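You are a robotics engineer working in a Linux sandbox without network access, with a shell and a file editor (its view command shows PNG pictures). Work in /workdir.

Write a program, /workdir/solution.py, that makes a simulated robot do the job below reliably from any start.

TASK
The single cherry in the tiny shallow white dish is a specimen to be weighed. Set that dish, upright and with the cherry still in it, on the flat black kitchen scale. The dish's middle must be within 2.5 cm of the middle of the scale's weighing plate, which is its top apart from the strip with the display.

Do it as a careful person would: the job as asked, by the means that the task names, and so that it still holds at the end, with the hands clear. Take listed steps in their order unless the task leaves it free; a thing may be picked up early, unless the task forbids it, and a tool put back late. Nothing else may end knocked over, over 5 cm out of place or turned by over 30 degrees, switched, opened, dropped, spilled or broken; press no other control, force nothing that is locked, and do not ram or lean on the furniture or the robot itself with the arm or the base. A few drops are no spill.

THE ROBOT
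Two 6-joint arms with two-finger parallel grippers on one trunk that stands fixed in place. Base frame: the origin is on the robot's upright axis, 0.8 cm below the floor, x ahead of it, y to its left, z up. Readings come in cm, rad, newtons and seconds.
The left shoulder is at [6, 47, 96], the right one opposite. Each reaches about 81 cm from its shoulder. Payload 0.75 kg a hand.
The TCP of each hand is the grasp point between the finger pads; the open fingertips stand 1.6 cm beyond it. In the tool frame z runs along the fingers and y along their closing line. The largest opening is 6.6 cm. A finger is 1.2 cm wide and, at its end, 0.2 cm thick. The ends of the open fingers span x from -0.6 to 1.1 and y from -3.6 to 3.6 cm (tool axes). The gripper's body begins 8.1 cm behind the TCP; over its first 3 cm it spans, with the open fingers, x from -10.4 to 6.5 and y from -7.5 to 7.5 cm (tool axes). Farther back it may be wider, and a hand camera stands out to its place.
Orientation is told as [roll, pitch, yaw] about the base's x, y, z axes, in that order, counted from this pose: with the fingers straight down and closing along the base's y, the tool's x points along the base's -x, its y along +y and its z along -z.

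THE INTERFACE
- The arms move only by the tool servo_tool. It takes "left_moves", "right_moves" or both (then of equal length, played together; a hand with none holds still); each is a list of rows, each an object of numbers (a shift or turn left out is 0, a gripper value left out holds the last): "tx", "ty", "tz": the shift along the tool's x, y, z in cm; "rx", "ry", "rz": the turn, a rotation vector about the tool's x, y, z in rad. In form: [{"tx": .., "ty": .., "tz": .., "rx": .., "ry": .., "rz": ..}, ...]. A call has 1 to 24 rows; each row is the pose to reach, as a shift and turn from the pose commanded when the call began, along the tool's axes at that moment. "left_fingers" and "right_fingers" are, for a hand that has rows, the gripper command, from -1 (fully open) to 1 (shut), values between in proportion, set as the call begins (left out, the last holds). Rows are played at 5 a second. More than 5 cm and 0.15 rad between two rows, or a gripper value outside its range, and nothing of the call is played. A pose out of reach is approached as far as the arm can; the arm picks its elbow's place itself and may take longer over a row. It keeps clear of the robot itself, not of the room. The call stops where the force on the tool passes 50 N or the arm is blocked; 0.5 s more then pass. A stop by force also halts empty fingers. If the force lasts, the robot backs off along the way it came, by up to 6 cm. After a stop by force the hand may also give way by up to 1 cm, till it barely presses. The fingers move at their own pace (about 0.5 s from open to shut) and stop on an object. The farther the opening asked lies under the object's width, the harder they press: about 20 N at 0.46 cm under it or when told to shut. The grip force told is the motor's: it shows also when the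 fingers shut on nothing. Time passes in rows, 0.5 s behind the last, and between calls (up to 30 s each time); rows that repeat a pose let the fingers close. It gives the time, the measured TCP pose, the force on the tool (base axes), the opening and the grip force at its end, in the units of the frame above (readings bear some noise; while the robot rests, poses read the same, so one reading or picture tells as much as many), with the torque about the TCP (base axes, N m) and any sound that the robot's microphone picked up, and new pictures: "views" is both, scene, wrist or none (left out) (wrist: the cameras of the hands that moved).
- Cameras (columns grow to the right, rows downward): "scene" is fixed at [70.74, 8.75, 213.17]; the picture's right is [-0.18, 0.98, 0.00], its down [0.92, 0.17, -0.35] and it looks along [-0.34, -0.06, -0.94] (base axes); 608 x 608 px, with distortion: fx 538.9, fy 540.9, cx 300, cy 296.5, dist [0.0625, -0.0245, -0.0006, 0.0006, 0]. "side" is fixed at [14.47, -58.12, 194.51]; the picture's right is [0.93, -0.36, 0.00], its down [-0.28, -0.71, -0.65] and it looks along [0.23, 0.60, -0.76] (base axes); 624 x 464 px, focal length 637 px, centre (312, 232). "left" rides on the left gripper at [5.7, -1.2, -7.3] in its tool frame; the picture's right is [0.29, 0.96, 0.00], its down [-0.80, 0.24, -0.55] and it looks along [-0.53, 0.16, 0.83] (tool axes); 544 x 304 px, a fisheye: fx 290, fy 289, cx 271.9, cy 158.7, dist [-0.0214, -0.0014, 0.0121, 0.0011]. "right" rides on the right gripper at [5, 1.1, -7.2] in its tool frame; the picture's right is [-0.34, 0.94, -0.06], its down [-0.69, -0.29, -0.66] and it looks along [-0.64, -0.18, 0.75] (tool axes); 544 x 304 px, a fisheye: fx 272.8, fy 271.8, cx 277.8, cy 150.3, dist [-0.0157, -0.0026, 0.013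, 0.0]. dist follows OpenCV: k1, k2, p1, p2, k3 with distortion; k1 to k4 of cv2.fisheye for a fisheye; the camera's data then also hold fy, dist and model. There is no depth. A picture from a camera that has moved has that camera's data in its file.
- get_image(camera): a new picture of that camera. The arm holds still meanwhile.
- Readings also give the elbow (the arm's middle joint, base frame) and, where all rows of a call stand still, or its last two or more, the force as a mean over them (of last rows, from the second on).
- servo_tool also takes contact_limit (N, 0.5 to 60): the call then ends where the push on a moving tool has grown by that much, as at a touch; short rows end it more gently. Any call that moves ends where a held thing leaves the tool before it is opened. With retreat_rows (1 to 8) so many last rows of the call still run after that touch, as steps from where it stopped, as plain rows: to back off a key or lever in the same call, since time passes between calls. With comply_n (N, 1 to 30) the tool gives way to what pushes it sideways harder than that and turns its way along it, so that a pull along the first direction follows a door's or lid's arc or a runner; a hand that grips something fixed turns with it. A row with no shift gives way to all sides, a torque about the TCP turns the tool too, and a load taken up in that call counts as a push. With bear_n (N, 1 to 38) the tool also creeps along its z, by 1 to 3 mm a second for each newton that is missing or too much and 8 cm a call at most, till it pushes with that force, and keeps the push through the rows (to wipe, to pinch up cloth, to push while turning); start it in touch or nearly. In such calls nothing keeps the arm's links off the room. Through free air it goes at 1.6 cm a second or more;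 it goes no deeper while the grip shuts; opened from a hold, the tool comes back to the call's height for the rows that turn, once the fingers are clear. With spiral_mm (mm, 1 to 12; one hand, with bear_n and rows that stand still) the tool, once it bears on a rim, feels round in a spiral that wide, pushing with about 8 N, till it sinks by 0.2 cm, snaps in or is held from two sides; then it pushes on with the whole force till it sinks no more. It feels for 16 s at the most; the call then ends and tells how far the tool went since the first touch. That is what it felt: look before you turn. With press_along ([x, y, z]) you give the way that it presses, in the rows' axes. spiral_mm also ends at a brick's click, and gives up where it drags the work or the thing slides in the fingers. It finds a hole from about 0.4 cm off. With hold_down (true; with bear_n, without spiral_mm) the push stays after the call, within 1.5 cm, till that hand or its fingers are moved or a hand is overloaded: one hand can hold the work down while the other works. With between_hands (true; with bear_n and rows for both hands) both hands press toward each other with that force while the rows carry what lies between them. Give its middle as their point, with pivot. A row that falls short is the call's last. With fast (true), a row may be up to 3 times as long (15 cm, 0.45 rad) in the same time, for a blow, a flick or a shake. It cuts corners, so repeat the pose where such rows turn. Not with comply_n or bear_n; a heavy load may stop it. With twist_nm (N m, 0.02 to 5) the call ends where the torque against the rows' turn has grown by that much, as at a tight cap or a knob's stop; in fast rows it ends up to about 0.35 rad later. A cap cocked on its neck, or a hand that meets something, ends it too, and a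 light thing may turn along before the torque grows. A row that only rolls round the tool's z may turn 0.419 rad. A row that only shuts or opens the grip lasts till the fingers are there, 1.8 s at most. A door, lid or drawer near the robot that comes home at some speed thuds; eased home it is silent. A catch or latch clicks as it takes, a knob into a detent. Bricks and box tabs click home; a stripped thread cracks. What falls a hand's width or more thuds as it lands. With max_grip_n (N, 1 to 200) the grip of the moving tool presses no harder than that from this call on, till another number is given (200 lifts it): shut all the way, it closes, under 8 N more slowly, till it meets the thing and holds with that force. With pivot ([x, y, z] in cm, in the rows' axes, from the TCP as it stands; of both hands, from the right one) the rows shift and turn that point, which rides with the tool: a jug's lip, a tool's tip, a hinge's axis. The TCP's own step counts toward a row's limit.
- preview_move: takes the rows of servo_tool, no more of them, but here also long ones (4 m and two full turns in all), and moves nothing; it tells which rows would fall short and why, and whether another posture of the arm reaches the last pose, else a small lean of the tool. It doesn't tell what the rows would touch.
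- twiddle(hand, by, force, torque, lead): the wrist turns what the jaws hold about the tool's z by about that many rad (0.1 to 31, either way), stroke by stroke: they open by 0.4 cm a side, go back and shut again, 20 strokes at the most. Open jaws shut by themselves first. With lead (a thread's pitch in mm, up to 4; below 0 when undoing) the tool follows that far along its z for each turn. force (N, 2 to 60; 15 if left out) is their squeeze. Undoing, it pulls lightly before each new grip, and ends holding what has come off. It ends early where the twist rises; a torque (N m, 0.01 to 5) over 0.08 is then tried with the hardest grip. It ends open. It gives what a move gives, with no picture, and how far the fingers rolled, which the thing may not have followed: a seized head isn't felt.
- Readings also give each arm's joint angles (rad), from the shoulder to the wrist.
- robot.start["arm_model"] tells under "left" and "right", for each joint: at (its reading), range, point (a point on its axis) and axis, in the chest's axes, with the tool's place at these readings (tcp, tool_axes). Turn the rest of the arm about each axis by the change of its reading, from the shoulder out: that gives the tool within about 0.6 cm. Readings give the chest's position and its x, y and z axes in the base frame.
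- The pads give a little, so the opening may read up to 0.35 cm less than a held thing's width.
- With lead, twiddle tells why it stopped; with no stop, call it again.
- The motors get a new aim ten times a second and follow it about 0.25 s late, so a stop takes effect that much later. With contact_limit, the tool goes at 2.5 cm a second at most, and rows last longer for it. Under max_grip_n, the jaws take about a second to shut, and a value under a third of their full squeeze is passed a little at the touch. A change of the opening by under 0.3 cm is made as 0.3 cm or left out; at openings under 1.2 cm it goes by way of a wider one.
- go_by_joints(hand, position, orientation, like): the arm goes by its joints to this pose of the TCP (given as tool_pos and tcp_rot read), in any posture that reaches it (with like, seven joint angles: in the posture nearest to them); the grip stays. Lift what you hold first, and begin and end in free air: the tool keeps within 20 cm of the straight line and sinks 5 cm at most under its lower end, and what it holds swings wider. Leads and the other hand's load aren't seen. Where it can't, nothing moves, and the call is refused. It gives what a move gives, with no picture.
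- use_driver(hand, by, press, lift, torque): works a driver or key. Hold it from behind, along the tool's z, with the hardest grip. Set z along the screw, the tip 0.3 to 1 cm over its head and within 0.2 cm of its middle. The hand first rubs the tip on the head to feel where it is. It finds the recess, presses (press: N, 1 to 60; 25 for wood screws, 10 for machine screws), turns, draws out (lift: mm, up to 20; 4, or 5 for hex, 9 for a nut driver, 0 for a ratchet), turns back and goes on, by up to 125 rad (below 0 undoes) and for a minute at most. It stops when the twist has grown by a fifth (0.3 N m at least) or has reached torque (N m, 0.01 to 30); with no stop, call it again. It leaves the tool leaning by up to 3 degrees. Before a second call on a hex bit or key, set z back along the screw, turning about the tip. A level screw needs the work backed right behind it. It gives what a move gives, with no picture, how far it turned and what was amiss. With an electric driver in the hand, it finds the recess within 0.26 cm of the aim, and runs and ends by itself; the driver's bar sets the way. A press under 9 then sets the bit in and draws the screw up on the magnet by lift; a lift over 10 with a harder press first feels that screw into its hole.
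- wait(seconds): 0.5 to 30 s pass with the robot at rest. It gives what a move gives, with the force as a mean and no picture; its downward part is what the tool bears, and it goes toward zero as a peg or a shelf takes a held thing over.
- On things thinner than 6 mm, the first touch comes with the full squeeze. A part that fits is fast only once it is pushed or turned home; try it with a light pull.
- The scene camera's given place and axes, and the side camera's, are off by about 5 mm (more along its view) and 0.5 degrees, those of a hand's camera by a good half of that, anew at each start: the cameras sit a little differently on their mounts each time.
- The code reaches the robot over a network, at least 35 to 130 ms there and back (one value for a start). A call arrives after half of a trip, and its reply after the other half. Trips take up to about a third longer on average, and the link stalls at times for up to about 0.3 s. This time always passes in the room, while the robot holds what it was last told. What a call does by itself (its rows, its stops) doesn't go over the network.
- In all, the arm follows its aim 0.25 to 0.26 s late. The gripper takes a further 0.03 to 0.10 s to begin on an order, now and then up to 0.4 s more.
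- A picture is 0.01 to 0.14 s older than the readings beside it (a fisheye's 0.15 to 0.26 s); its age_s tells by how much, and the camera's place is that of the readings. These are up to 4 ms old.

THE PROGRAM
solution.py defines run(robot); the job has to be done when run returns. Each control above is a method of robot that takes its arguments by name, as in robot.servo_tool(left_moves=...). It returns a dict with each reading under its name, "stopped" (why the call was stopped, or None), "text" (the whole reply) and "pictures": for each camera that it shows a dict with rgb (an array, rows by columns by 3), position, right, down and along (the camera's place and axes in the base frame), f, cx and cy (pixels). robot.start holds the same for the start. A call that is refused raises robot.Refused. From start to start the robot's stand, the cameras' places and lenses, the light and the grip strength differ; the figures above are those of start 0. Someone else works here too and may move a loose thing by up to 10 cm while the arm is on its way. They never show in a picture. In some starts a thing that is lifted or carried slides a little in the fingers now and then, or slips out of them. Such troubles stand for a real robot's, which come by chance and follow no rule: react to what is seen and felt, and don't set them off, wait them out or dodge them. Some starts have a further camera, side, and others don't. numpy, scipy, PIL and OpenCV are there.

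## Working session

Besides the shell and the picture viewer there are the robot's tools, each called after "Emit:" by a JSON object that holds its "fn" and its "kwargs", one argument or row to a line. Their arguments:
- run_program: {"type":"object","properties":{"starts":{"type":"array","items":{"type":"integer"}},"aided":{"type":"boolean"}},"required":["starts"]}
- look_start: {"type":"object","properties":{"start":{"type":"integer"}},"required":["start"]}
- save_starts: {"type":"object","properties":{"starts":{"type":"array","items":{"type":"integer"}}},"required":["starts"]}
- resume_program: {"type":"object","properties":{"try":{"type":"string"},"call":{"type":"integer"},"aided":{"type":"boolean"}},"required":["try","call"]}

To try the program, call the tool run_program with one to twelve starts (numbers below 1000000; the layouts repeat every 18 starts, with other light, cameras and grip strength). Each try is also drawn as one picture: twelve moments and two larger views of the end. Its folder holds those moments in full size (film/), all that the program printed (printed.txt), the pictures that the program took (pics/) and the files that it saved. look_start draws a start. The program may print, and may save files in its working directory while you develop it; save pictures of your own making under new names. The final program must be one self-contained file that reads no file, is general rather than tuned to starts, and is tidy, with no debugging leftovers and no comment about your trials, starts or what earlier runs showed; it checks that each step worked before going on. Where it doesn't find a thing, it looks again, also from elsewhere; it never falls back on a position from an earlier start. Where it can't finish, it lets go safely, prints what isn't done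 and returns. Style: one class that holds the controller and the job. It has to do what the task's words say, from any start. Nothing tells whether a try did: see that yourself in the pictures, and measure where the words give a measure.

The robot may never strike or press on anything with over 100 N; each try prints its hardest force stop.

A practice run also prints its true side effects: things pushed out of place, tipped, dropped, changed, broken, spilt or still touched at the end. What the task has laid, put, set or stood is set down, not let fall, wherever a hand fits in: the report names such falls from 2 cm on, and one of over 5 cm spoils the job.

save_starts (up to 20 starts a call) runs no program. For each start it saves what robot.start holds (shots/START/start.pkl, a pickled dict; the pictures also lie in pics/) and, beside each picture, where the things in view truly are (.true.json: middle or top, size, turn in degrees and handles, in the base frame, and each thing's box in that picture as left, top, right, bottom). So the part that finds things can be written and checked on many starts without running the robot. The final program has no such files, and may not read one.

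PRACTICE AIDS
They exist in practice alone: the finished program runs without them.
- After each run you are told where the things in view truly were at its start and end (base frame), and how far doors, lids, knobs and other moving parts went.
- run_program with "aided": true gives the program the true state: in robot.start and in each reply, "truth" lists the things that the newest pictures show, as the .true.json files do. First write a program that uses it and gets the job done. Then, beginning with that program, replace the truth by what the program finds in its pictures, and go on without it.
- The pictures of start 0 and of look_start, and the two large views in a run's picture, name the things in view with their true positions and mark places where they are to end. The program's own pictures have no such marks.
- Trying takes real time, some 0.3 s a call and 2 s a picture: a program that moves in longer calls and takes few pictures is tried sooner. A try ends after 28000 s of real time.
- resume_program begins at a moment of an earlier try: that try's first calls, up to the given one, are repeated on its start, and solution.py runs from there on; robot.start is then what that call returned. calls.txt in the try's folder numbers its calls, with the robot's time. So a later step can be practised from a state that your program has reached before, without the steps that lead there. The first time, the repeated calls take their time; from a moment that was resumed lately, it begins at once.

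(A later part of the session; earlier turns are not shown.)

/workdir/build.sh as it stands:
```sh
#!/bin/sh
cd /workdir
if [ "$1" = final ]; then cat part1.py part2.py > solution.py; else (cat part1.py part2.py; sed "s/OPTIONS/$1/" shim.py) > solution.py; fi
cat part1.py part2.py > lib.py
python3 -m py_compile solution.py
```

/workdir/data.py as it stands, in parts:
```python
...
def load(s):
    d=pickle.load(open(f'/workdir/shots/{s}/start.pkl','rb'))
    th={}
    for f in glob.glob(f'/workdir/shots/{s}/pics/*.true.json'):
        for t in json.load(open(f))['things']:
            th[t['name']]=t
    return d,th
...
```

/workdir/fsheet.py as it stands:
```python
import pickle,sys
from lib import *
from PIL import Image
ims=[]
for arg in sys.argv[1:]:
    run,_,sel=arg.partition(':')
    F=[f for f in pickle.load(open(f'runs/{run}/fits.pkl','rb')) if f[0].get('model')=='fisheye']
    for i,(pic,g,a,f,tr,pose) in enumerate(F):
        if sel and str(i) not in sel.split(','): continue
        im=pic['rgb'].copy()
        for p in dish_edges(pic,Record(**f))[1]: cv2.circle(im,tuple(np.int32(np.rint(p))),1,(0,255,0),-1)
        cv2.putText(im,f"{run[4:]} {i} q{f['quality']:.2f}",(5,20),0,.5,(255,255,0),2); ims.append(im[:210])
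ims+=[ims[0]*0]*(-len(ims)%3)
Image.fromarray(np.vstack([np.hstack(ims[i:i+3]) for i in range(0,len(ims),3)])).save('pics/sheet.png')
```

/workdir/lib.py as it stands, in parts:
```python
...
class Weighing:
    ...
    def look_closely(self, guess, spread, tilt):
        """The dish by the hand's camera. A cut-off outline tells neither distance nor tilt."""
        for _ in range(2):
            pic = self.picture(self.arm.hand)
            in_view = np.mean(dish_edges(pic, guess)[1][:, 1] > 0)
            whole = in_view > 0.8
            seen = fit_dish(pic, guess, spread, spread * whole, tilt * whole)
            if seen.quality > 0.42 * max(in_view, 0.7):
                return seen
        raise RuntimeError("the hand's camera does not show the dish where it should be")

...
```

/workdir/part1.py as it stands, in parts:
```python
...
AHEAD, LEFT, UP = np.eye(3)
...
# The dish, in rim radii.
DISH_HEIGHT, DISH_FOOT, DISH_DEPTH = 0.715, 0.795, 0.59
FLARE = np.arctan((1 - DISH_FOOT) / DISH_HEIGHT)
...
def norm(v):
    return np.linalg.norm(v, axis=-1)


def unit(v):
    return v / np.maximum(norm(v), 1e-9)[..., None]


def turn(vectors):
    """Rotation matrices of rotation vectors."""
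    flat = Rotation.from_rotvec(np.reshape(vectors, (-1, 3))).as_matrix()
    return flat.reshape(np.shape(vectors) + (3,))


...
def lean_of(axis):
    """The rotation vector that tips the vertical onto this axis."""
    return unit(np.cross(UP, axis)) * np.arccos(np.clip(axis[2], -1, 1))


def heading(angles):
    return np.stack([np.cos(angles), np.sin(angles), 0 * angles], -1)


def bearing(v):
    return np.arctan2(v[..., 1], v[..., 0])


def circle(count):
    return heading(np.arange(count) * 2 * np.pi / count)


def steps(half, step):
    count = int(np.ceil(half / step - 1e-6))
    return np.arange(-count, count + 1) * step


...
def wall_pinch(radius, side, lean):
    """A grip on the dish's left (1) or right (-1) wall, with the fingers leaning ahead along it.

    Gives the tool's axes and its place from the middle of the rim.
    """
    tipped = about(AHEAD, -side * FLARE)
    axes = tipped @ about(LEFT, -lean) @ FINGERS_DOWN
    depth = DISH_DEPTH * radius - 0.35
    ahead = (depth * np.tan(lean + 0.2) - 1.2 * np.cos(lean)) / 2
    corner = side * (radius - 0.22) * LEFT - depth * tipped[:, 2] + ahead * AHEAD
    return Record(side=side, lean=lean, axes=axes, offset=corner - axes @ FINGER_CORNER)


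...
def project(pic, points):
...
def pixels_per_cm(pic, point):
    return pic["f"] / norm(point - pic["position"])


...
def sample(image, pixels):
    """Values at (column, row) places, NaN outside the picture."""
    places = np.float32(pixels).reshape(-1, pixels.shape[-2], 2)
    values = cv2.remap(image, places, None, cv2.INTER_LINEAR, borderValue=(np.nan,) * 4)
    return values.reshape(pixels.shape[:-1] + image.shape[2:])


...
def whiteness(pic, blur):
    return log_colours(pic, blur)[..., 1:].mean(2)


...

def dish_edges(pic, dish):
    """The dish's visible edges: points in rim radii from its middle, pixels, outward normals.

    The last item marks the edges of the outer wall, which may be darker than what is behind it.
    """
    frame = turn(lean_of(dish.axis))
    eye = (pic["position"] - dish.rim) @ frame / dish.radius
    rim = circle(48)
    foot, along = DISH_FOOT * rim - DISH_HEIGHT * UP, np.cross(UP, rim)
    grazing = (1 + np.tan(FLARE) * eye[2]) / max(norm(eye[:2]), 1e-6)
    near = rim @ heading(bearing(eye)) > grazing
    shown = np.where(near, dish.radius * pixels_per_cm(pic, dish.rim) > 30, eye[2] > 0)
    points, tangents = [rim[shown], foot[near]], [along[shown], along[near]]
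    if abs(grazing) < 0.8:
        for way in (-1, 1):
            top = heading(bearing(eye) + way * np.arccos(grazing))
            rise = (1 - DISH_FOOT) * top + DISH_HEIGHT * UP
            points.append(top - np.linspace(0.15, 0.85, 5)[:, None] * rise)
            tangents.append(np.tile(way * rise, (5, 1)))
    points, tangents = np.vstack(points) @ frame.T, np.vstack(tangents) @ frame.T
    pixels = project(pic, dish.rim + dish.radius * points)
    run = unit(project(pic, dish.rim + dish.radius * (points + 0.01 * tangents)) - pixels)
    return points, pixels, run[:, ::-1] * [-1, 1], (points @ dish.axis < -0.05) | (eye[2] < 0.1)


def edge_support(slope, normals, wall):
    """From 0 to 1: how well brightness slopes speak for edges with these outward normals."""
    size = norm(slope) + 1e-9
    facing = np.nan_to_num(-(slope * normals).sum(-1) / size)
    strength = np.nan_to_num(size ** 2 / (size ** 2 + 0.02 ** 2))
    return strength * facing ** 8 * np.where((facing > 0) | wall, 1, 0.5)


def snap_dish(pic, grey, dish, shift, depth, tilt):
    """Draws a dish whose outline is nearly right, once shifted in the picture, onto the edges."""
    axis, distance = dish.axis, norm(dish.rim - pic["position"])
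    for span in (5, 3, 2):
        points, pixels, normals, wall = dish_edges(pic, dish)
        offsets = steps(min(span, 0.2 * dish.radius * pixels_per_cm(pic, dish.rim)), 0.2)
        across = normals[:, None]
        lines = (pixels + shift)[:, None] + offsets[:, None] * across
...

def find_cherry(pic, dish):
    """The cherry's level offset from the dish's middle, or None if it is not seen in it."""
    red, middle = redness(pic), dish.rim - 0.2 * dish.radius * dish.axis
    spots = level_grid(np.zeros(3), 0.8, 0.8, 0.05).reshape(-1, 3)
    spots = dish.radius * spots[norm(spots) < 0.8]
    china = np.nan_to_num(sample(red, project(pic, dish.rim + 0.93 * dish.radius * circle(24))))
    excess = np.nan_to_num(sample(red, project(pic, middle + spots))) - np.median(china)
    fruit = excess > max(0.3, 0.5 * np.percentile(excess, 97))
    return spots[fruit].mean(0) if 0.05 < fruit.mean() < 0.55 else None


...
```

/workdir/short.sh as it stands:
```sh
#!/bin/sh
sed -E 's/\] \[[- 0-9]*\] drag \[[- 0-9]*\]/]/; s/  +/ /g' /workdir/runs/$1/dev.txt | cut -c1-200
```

```bash
cd /workdir && for s in 14 17 0; do ./short.sh 007_start$s | tac | sed -n '/^set_down/,/^take/p' | tac | tail -11 | sed -E 's/ err \[[^]]*\]//' | cut -c1-150; done;  python3 fsheet.py 007_start14:2,3,4,5,6,7 007_start6:2,3,4,5,12 007_start17:4,5,6 007_start16:4,6 007_start0:10,11
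```

```text
 t29.2 l 3 [ 42.23 -5.15 108.24] F19 o 0.6 dish [44.0, -3.9, 108.1] 2 cherry [44.4, -4.8, 108.5] 
 fit hand (1.5, 1.5, 0.2) q0.67 [ 0.26 -0.73 0.18] [ 1.26 -1.47] 
carry
 t31.9 l 6 [ 41.95 -4.57 111.07] F10 o 0.6 dish [43.8, -3.3, 110.9] 1 cherry [44.1, -4.1, 111.2] 
 fit hand (1.5, 1.5, 0.2) q0.60 [ 0.36 -0.16 -0.43] [5.15 7.69] 
 t36.7 l 16 [ 55.05 6.62 111.54] F21 o 0.22 dish [57.7, 8.1, 109.9] 1 pan [56.7, 8.1, 108.7] 176.0 cherry [58.3, 9.0, 110.3] 
 fit hand (1.5, 1.5, 0.2) q0.64 [ 0.77 -0.12 -1.25] [0.47 0.06] 
 fit fixed (3.5, 6, 0) q0.86 [0.11 0.14 0.11] [0.47 0.06] 
 t39.4 l 3 [ 54.21 6.8 112.02] F27 o 0.22 dish [56.9, 8.3, 110.4] 1 cherry [57.5, 9.2, 110.8] 
 fit hand (1.5, 1.5, 0.2) q0.62 [-0. -0.06 0.02] [1.05 0.39] 
set_down
 fit hand (1.5, 1.5, 0.2) q0.66 [ 0.41 -0.03 0.06] [-0.61 0.33] 
carry
 t30.9 r 6 [ 39.78 -14.72 111.3 ] F10 o 0.62 dish [41.7, -16.9, 110.6] 2 cherry [43.1, -16.6, 110.9] 
 t32.3 r 3 [ 39.51 -14.79 111.95] F8 o 0.62 dish [41.4, -16.9, 111.2] 1 cherry [42.8, -16.7, 111.5] 
 fit hand (1.5, 1.5, 0.2) q0.58 [-0.11 -0.05 0.05] [-1.3 2.58] 
 t36.7 r 15 [ 50.52 -2.41 112.69] F28 o 0.62 dish [53.0, -3.9, 111.8] 2 cherry [54.2, -3.3, 112.3] 
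 fit hand (1.5, 1.5, 0.2) q0.53 [ 1.14 0.51 -1.06] [-5.94 11.72] 
 fit fixed (3.5, 6, 0) q0.76 [-1. -0.66 0.66] [-5.94 11.71] 
 t39.5 r 3 [ 50.79 -1.85 112.39] F31 o 0.62 dish [53.3, -3.3, 111.7] 5 cherry [54.5, -2.7, 112.2] 
 fit hand (1.5, 1.5, 0.2) q0.48 [-0.9 -0.39 0.74] [-1.76 -1.3 ] 
set_down
 fit hand (1.5, 1.5, 0.2) q0.69 [0.76 0.53 0.05] [-4.3 2.48] 
carry
 t62.0 r 6 [ 41.09 -12.23 111.02] F12 o 0.78 dish [41.9, -13.5, 110.8] 2 cherry [42.5, -12.1, 111.2] 
 t63.4 r 3 [ 41.03 -12.35 111.93] F9 o 0.74 dish [41.9, -13.6, 111.7] 4 cherry [42.5, -12.2, 112.1] 
 fit hand (1.5, 1.5, 0.2) q0.67 [-0.21 -0.05 0.12] [ 0.33 -4.15] 
 t68.0 r 16 [ 52.79 -0.45 112.34] F31 o 0.74 dish [54.3, -1.6, 111.7] 1 cherry [54.6, -0.2, 112.1] 
 fit hand (1.5, 1.5, 0.2) q0.62 [ 0.19 0.08 -0.11] [-1.32 3.7 ] 
 fit fixed (3.5, 6, 0) q0.76 [ 0.38 -0.12 0.03] [-1.32 3.7 ] 
 t71.0 r 4 [ 52.5 -0.5 111.05] F30 o 0.74 dish [53.9, -1.5, 110.6] 3 cherry [54.2, -0.1, 111.0] 
 fit hand (1.5, 1.5, 0.2) q0.67 [0.05 0. 0.05] [ 1.56 -1.74] 
set_down
```

View /workdir/pics/sheet.png

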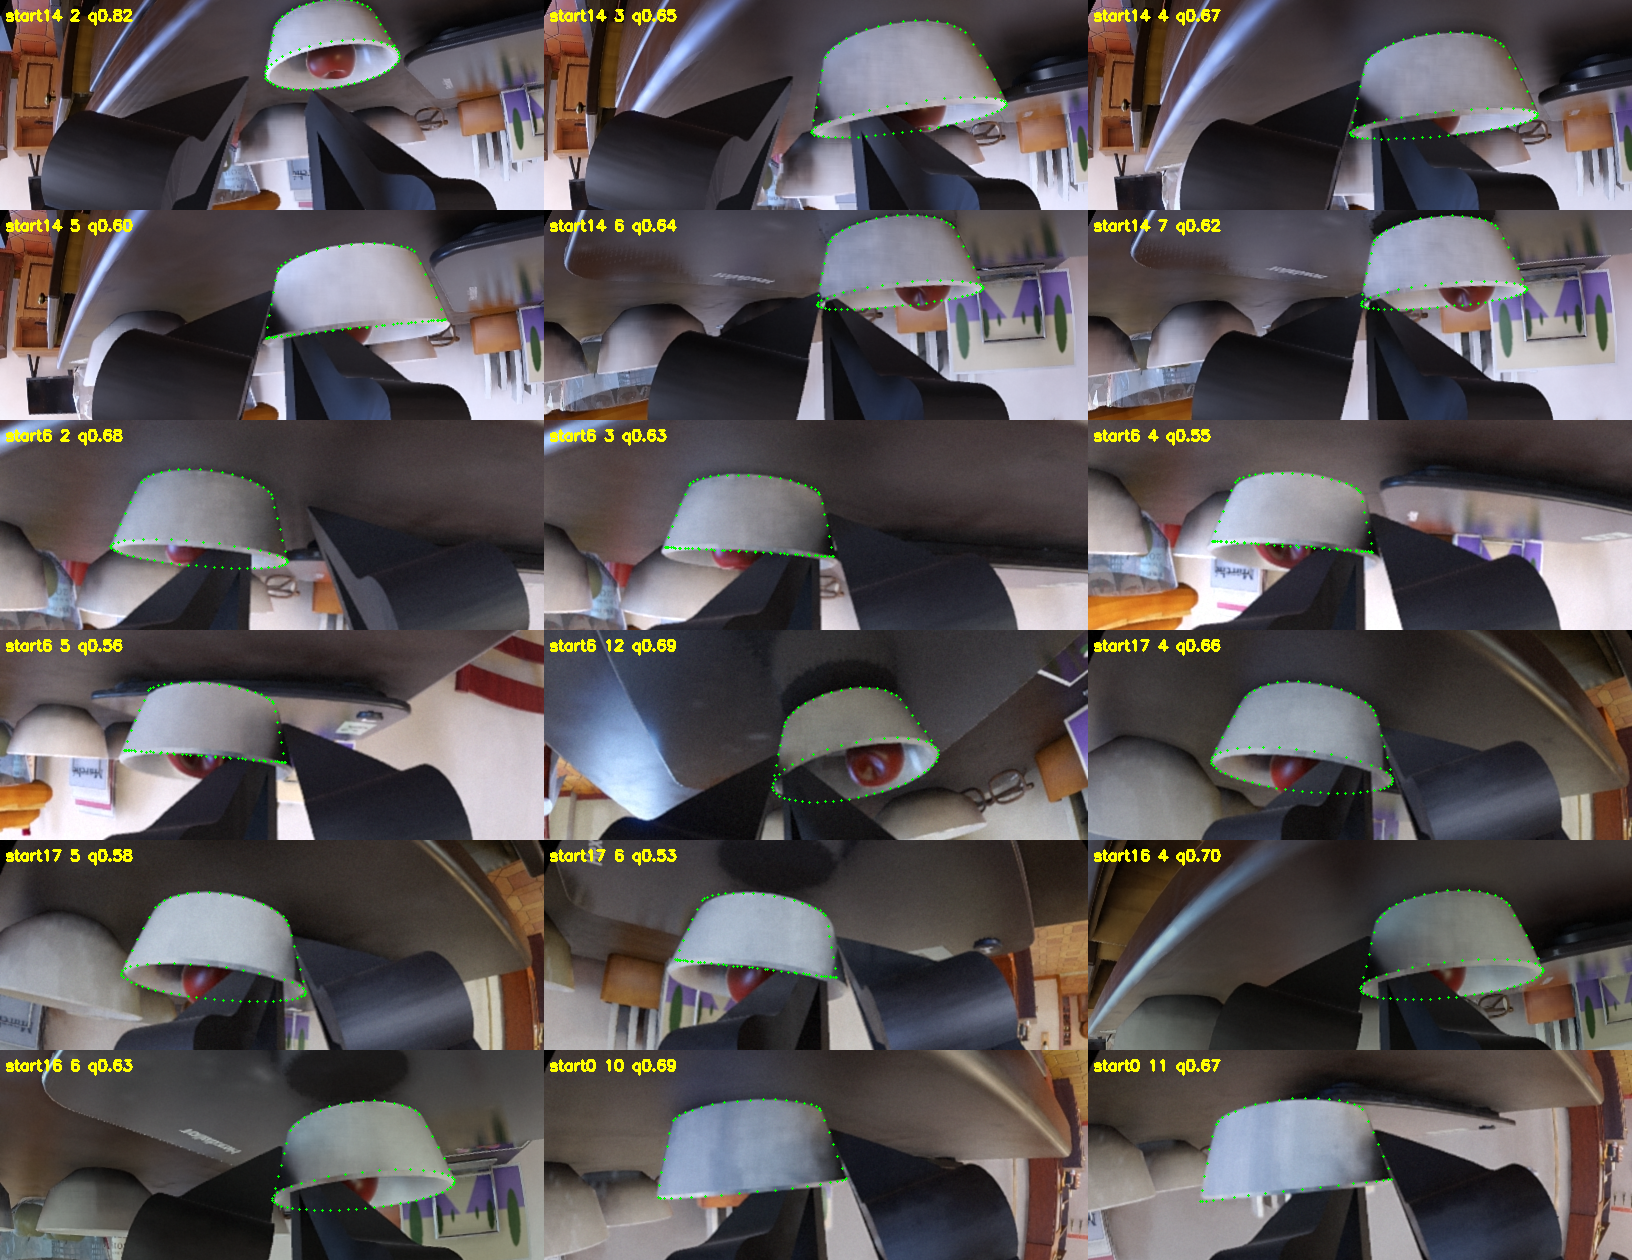

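```bash
cd /workdir && python3 - <<'E'
s=open('part1.py').read()
a=s.index("def dish_edges("); b=s.index("def find_cherry(")
new='''def dish_edges(pic, dish):
    """The dish's visible edges: points in rim radii from its middle, pixels, outward normals.

    shaded marks those that may be darker inside than outside; weights discount crowded ones.
    """
    frame, size = turn(lean_of(dish.axis)), dish.radius * pixels_per_cm(pic, dish.rim)
    eye = (pic["position"] - dish.rim) @ frame / dish.radius
    rim, steepness = circle(48), unit(eye)[2]
    along = np.cross(UP, rim)
    grazing = (1 + np.tan(FLARE) * eye[2]) / max(norm(eye[:2]), 1e-6)
    near = rim @ heading(bearing(eye)) > grazing
    points, tangents = [rim, DISH_FOOT * rim[near] - DISH_HEIGHT * UP], [along, along[near]]
    if abs(grazing) < 0.8:
        for way in (-1, 1):
            top = heading(bearing(eye) + way * np.arccos(grazing))
            rise = (1 - DISH_FOOT) * top + DISH_HEIGHT * UP
            points.append(top - np.linspace(0.12, 0.88, 7)[:, None] * rise)
            tangents.append(np.tile(way * unit(rise), (7, 1)))
    points, tangents = np.vstack(points) @ frame.T, np.vstack(tangents) @ frame.T
    pixels = project(pic, dish.rim + dish.radius * points)
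    run = project(pic, dish.rim + dish.radius * (points + 0.01 * tangents)) - pixels
    weights, shaded = np.minimum(norm(run) / (0.01 * size), 1), np.full(len(points), True)
    weights[:48] *= np.where(near, size > 30, np.clip(size * steepness / 5 - 0.5, 0, 1))
    shaded[:48] = steepness < 0.25
    return Record(points=points, pixels=pixels, normals=unit(run)[:, ::-1] * [-1, 1],
                  shaded=shaded, weights=weights)


def edge_support(slope, normals, shaded):
    """From 0 to 1: how well brightness slopes speak for edges with these outward normals."""
    size = norm(slope) + 1e-9
    facing = np.nan_to_num(-(slope * normals).sum(-1) / size)
    strength = np.nan_to_num(size ** 2 / (size ** 2 + 0.02 ** 2))
    return strength * facing ** 8 * np.where((facing > 0) | shaded, 1, 0.5)


def snap_dish(pic, grey, dish, shift, depth, tilt):
    """Draws a dish whose outline is nearly right, once shifted in the picture, onto the edges."""
    axis, distance = dish.axis, norm(dish.rim - pic["position"])
    for span in (5, 3, 2):
        edges = dish_edges(pic, dish)
        offsets = steps(min(span, 0.2 * dish.radius * pixels_per_cm(pic, dish.rim)), 0.2)
        across = edges.normals[:, None]
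        lines = (edges.pixels + shift)[:, None] + offsets[:, None] * across
        drop = np.nan_to_num(sample(grey, lines - across) - sample(grey, lines + across))
        drop = np.maximum(drop, -np.where(edges.shaded, 1, 0.4)[:, None] * drop)
        drop *= np.exp(-0.3 * (offsets / span) ** 2)
        found = lines[np.arange(len(lines)), drop.argmax(1)]
        trust = edges.weights * np.nan_to_num(np.clip(8 * drop.max(1) / sample(grey, found), 0, 1))

        def misfit(v):
            tipped = turn(v[3:])
            outline = project(pic, dish.rim + v[:3] + dish.radius * edges.points @ tipped.T)
            farther = norm(dish.rim + v[:3] - pic["position"]) - distance
            return np.r_[trust * ((outline - found) * edges.normals).sum(1), 100 * v[3:] @ axis,
                         0.1 * farther / (depth + 0.002),
                         0.3 * (tipped @ dish.axis - axis) / (tilt + 0.0005)]

        v = least_squares(misfit, np.zeros(6), loss="soft_l1", f_scale=0.3, x_scale="jac",
                          max_nfev=12).x
        dish = Record(rim=dish.rim + v[:3], axis=turn(v[3:]) @ dish.axis, radius=dish.radius)
        shift = 0
    return dish


def fit_dish(pic, guess, spread, depth, tilt):
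    """Finds the dish's outline near a guess; its quality tells how much of the outline is seen.

    The search goes so far across the view (spread), along it (depth) and from the axis (tilt).
    """
    sight, zoom = guess.rim - pic["position"], pixels_per_cm(pic, guess.rim)
    white = whiteness(pic, np.clip(zoom / 25, 0.8, 1.2))
    slope = np.stack(np.gradient(white)[::-1], -1)
    reach = int(spread * zoom) + 1
    slack = np.clip(0.08 * guess.radius * zoom, 1, 3)
    pad, block = 2 * reach + 1, np.ones((2 * int(slack) + 1,) * 2)
    maps = [np.float32(edge_support(slope, normal[:2], shaded))
            for shaded in (False, True) for normal in circle(16)]
    maps = [np.pad(cv2.blur(cv2.dilate(each, block), (3, 3)), pad) - 0.35 for each in maps]

    step = 1.7 * slack / (guess.radius * zoom)
    tilts, trials = steps(max(tilt - step / 2, 0), step), []
    for farther, *tip in itertools.product(steps(depth / norm(sight), step), tilts, tilts):
        dish = Record(rim=pic["position"] + sight * np.exp(farther), radius=guess.radius,
                      axis=turn([*tip, 0]) @ guess.axis)
        edges = dish_edges(pic, dish)
        corners = np.clip(np.rint(edges.pixels) + pad - reach, 0, np.add(white.shape[::-1], pad))
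        kinds = np.rint(bearing(edges.normals) * 8 / np.pi) % 16 + 16 * edges.shaded
        votes = sum(float(weight) * maps[k][j:j + pad, i:i + pad] for weight, k, (i, j)
                    in zip(edges.weights, np.int32(kinds), np.int32(corners)))
        _, most, _, where = cv2.minMaxLoc(votes)
        trials.append((most, dish, np.subtract(where, reach)))

    best, record = Record(**{**vars(guess), "quality": 0.0}), 0.0
    for _, dish, shift in sorted(trials, key=lambda trial: -trial[0])[:6] + [(0, guess, 0)]:
        dish = snap_dish(pic, np.exp(white), dish, shift, depth, tilt)
        edges = dish_edges(pic, dish)
        support = edge_support(sample(slope, edges.pixels), edges.normals, edges.shaded)
        dish.quality = np.average(support, weights=edges.weights)
        tipped = norm(dish.axis - guess.axis)
        score = edges.weights @ (support - 0.25) - 60 * tipped ** 2
        if (score > record and tipped < 2 * tilt + 0.02
                and abs(norm(dish.rim - pic["position"]) - norm(sight)) < 1.5 * depth + 0.3):
            best, record = dish, score
    return best


'''
s=s[:a]+new+s[b:]
s=s.replace("1.2 * np.cos(lean)) / 2","1.2 * np.cos(lean)) / 4")
open('part1.py','w').write(s)
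for f in ('part2.py','fsheet.py'):
    s=open(f).read()
    s=s.replace("dish_edges(pic, guess)[1]","dish_edges(pic, guess).pixels").replace("Record(**f))[1]","Record(**f)).pixels")
    open(f,'w').write(s)
E
cat > t7.py <<'E'
import pickle,sys,glob
from lib import *
from multiprocessing import Pool
np.set_printoptions(precision=2,suppress=True,linewidth=200)
def one(r):
    cv2.setNumThreads(1); rng=np.random.default_rng(0); out=[]
    F=[f for f in pickle.load(open(r+'/fits.pkl','rb')) if f[0].get('model')=='fisheye']
    for i,(pic,g,a,f,tr,pose) in enumerate(F):
        D=[t for t in tr if t['name']=='salt dish']
        if not D: continue
        D=D[0]
        if norm(g['rim']-pose[0])>4.3: ref=g['rim'][2]-D['centre'][2]; continue
        G=Record(**{k:g[k] for k in('rim','axis','radius')}); res=[]
        for k in range(2):
            P=Record(rim=G.rim+rng.uniform(-.45,.45,3),axis=turn(np.r_[rng.uniform(-.05,.05,2),0])@G.axis,radius=G.radius)
            x=fit_dish(pic,P,1.8,1.3,.12); res.append(np.r_[x.rim,np.degrees(x.axis)[:2],x.quality])
        res=np.array(res)
        out.append((r[5:],i,norm(res[0,:3]-res[1,:3]),abs(norm(res[:,3:5])-D['tilt']).max(),abs(res[:,2]-D['centre'][2]-ref).max(),res[:,5].min()))
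    return out
if __name__=='__main__':
    O=sum(Pool(2).map(one,sorted(glob.glob(sys.argv[1]))),[]); A=np.array([o[2:] for o in O])
    print(len(A),'pos diff, tilt err, z err, q'); print(np.percentile(A,[0,10,50,90,100],0))
    for o in O:
        if o[2]>.3 or o[3]>3 or o[4]>.5: print(o[:2],np.array(o[2:]))
E
export OMP_NUM_THREADS=1 OPENBLAS_NUM_THREADS=1; ./build.sh; time python3 t7.py 'runs/00[678]_*'
```

```text
89 pos diff, tilt err, z err, q
[[ 0.    0.03  0.01  0.53]
 [ 0.    0.26  0.02  0.59]
 [ 0.02  1.42  0.14  0.72]
 [ 0.21  4.26  0.54  0.84]
 [ 1.76 11.19  0.99  0.89]]
('006_start13', 14) [0.09 0.8  0.55 0.69]
('006_start7', 3) [0.18 4.84 0.2  0.71]
('006_start7', 4) [0.1  3.51 0.65 0.57]
('006_start7', 5) [0.1  9.43 0.53 0.59]
('006_start7', 6) [0.08 6.38 0.83 0.61]
('006_start7', 7) [0.04 4.84 0.57 0.58]
('007_start0', 9) [0.01 3.24 0.15 0.88]
('007_start0', 11) [0.02 3.38 0.11 0.84]
('007_start11', 7) [0.02 3.34 0.17 0.76]
('007_start15', 9) [0.4  3.72 0.34 0.64]
('007_start5', 3) [1.76 9.48 0.99 0.56]
('007_start5', 4) [0.41 1.94 0.37 0.53]
('007_start5', 5) [0.06 4.12 0.64 0.59]
('007_start5', 6) [0.21 7.83 0.69 0.59]
('007_start6', 6) [0.16 7.91 0.32 0.66]
('007_start6', 13) [0.02 3.47 0.27 0.72]
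('007_start9', 4) [ 1.25 11.19  0.9   0.6 ]
('007_start9', 6) [ 1.11 10.7   0.87  0.59]
real	1m16.006s
user	2m8.407s
sys	0m5.504s
```

```bash
cd /workdir && cat > fsheet2.py <<'E'
import pickle,sys
from lib import *
from PIL import Image
ims=[]
for arg in sys.argv[1:]:
    run,_,sel=arg.partition(':')
    F=[f for f in pickle.load(open(f'runs/{run}/fits.pkl','rb')) if f[0].get('model')=='fisheye']
    for i,(pic,g,a,f,tr,pose) in enumerate(F):
        if sel and str(i) not in sel.split(','): continue
        x=fit_dish(pic,Record(**g),1.8,1.3,.12)
        im=cv2.resize(np.uint8(255*(pic['rgb']/255)**.7),None,fx=2,fy=2,interpolation=cv2.INTER_CUBIC)
        for d,c in((Record(**f),(255,0,0)),(x,(0,255,0))):
            P=dish_edges(pic,d).pixels*2+.5
            for p in P: cv2.circle(im,tuple(np.int32(np.rint(p))),1,c,-1)
        im=cv2.getRectSubPix(im,(480,340),tuple(P.mean(0).round()+.5))
        cv2.putText(im,f"{run[4:]} {i} q{x.quality:.2f} {np.degrees(x.axis[:2]).round()} {np.degrees(f['axis'][:2]).round()} {[t['tilt'] for t in tr or [] if t['name']=='salt dish']}",(5,20),0,.5,(255,255,0),2); ims.append(im)
ims+=[ims[0]*0]*(-len(ims)%3)
Image.fromarray(np.vstack([np.hstack(ims[i:i+3]) for i in range(0,len(ims),3)])).save('pics/sheet.png')
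E
python3 fsheet2.py 006_start7:3,5,6 007_start5:3,6 007_start9:4,6 007_start6:6,13
```

```text
(no output)
```

View /workdir/pics/sheet.png

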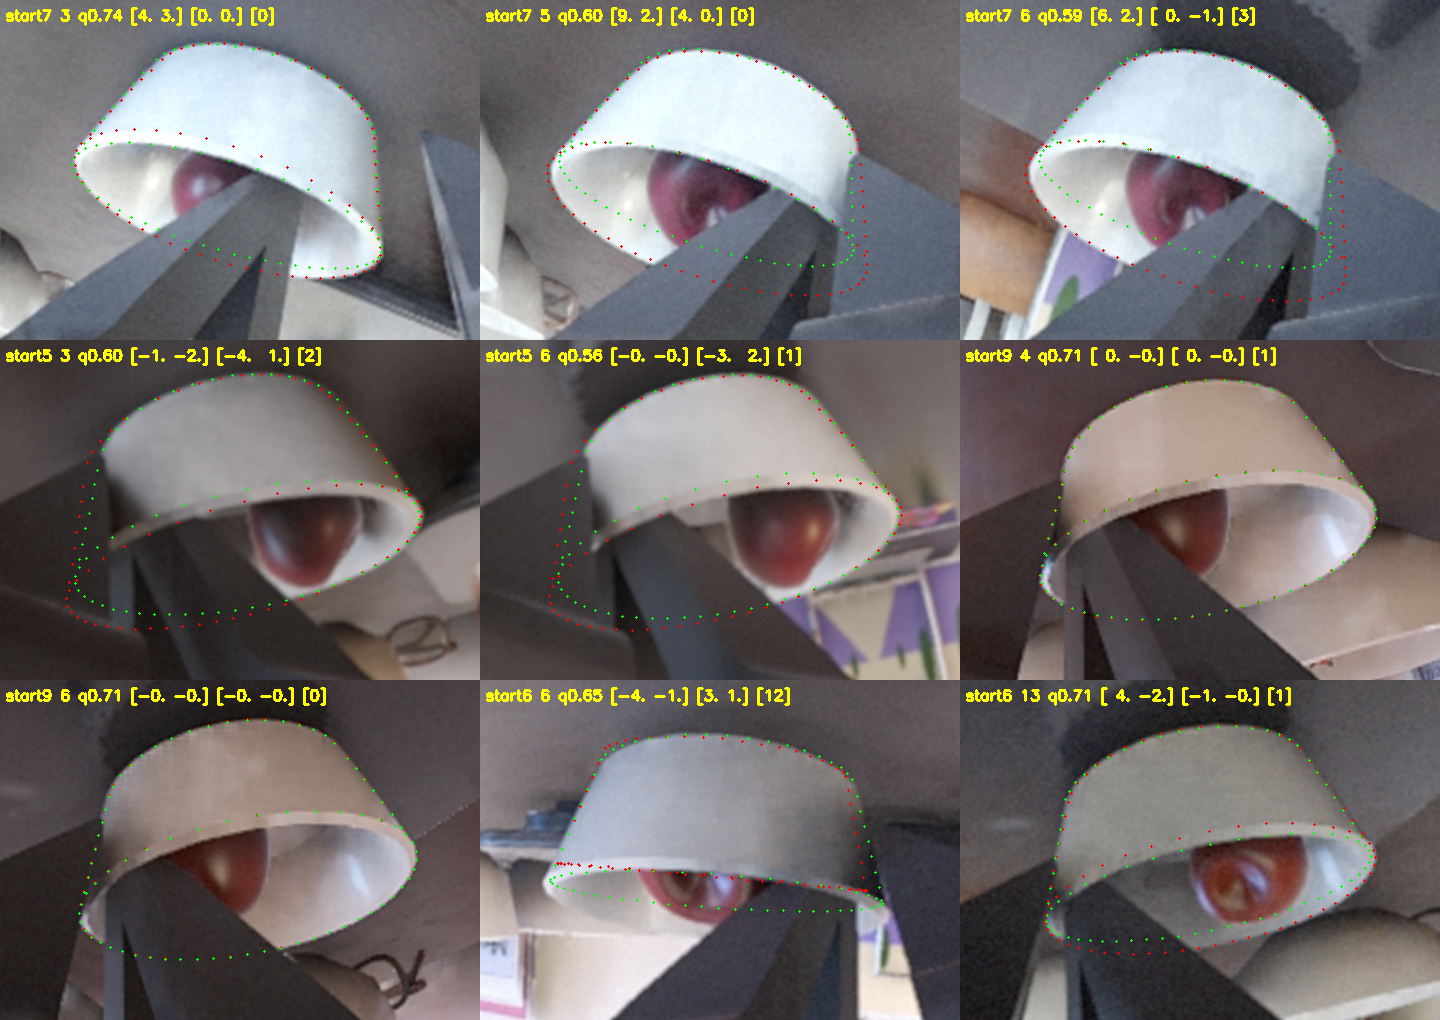

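```bash
cd /workdir && python3 - <<'E'
s=open('part1.py').read()
a=s.index("def dish_edges("); b=s.index("def edge_support(")
new='''def dish_edges(pic, dish):
    """The dish's visible edges: points in rim radii from its middle, pixels, outward normals.

    shaded marks those that may be darker inside than outside; weights discount crowded ones.
    """
    frame, size = turn(lean_of(dish.axis)), dish.radius * pixels_per_cm(pic, dish.rim)
    eye = (pic["position"] - dish.rim) @ frame / dish.radius
    rim, gape = circle(48), size * unit(eye)[2]
    along = np.cross(UP, rim)
    grazing = (1 + np.tan(FLARE) * eye[2]) / max(norm(eye[:2]), 1e-6)
    near = rim @ heading(bearing(eye)) > grazing
    length = norm(np.cross(along, unit(eye))) + 1e-6
    both = np.clip((1 - DISH_MOUTH) * gape / length / 2 - 0.5, 0, 1) * (size > 30)
    far = np.clip(gape / 5 - 0.5, 0, 1)
    parts = [(rim, along, length * np.where(near, both, far)),
             (DISH_MOUTH * rim, -along, length * np.where(near, size > 30, both * far)),
             (DISH_FOOT * rim - DISH_HEIGHT * UP, along, length * near * DISH_FOOT)]
    if abs(grazing) < 0.8:
        for way in (-1, 1):
            top = heading(bearing(eye) + way * np.arccos(grazing))
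            rise = (1 - DISH_FOOT) * top + DISH_HEIGHT * UP
            parts.append((top - np.outer(np.linspace(0.15, 0.85, 6), rise), [way * rise] * 6, [1] * 6))
    points, tangents, weights = (np.concatenate(column) for column in zip(*parts))
    points, tangents, weights = points[weights > 0], tangents[weights > 0], weights[weights > 0]
    pixels = project(pic, dish.rim + dish.radius * points @ frame.T)
    run = project(pic, dish.rim + dish.radius * (points + 0.01 * tangents) @ frame.T) - pixels
    return Record(points=points @ frame.T, pixels=pixels, normals=unit(run)[:, ::-1] * [-1, 1],
                  shaded=(points[:, 2] < 0) | (gape < 12), weights=weights)


'''
s=s[:a]+new+s[b:]
s=s.replace("DISH_HEIGHT, DISH_FOOT, DISH_DEPTH = 0.715, 0.795, 0.59","DISH_HEIGHT, DISH_DEPTH, DISH_FOOT, DISH_MOUTH = 0.715, 0.59, 0.795, 0.925")
s=s.replace("shaded=(points[:, 2] < 0) | (gape < 12)","shaded=(points[:, 2] < 0) | (gape < 0.12 * size)")
open('part1.py','w').write(s)
E
export OMP_NUM_THREADS=1 OPENBLAS_NUM_THREADS=1; ./build.sh; time python3 t7.py 'runs/00[678]_*'
```

```text
89 pos diff, tilt err, z err, q
[[0.   0.05 0.   0.47]
 [0.   0.19 0.02 0.54]
 [0.01 0.67 0.12 0.65]
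 [0.11 2.7  0.29 0.83]
 [0.68 8.66 0.55 0.93]]
('007_start0', 11) [0.08 3.01 0.09 0.83]
('007_start11', 5) [0.07 3.15 0.1  0.71]
('007_start11', 7) [0.03 3.28 0.13 0.71]
('007_start17', 4) [0.61 2.69 0.55 0.54]
('007_start5', 4) [0.09 3.2  0.43 0.47]
('007_start5', 6) [0.53 1.9  0.25 0.5 ]
('007_start6', 4) [0.68 8.66 0.37 0.6 ]
('007_start6', 5) [0.12 3.3  0.08 0.61]
('007_start6', 6) [0.05 8.06 0.36 0.61]
real	1m12.219s
user	2m1.560s
sys	0m5.952s
```

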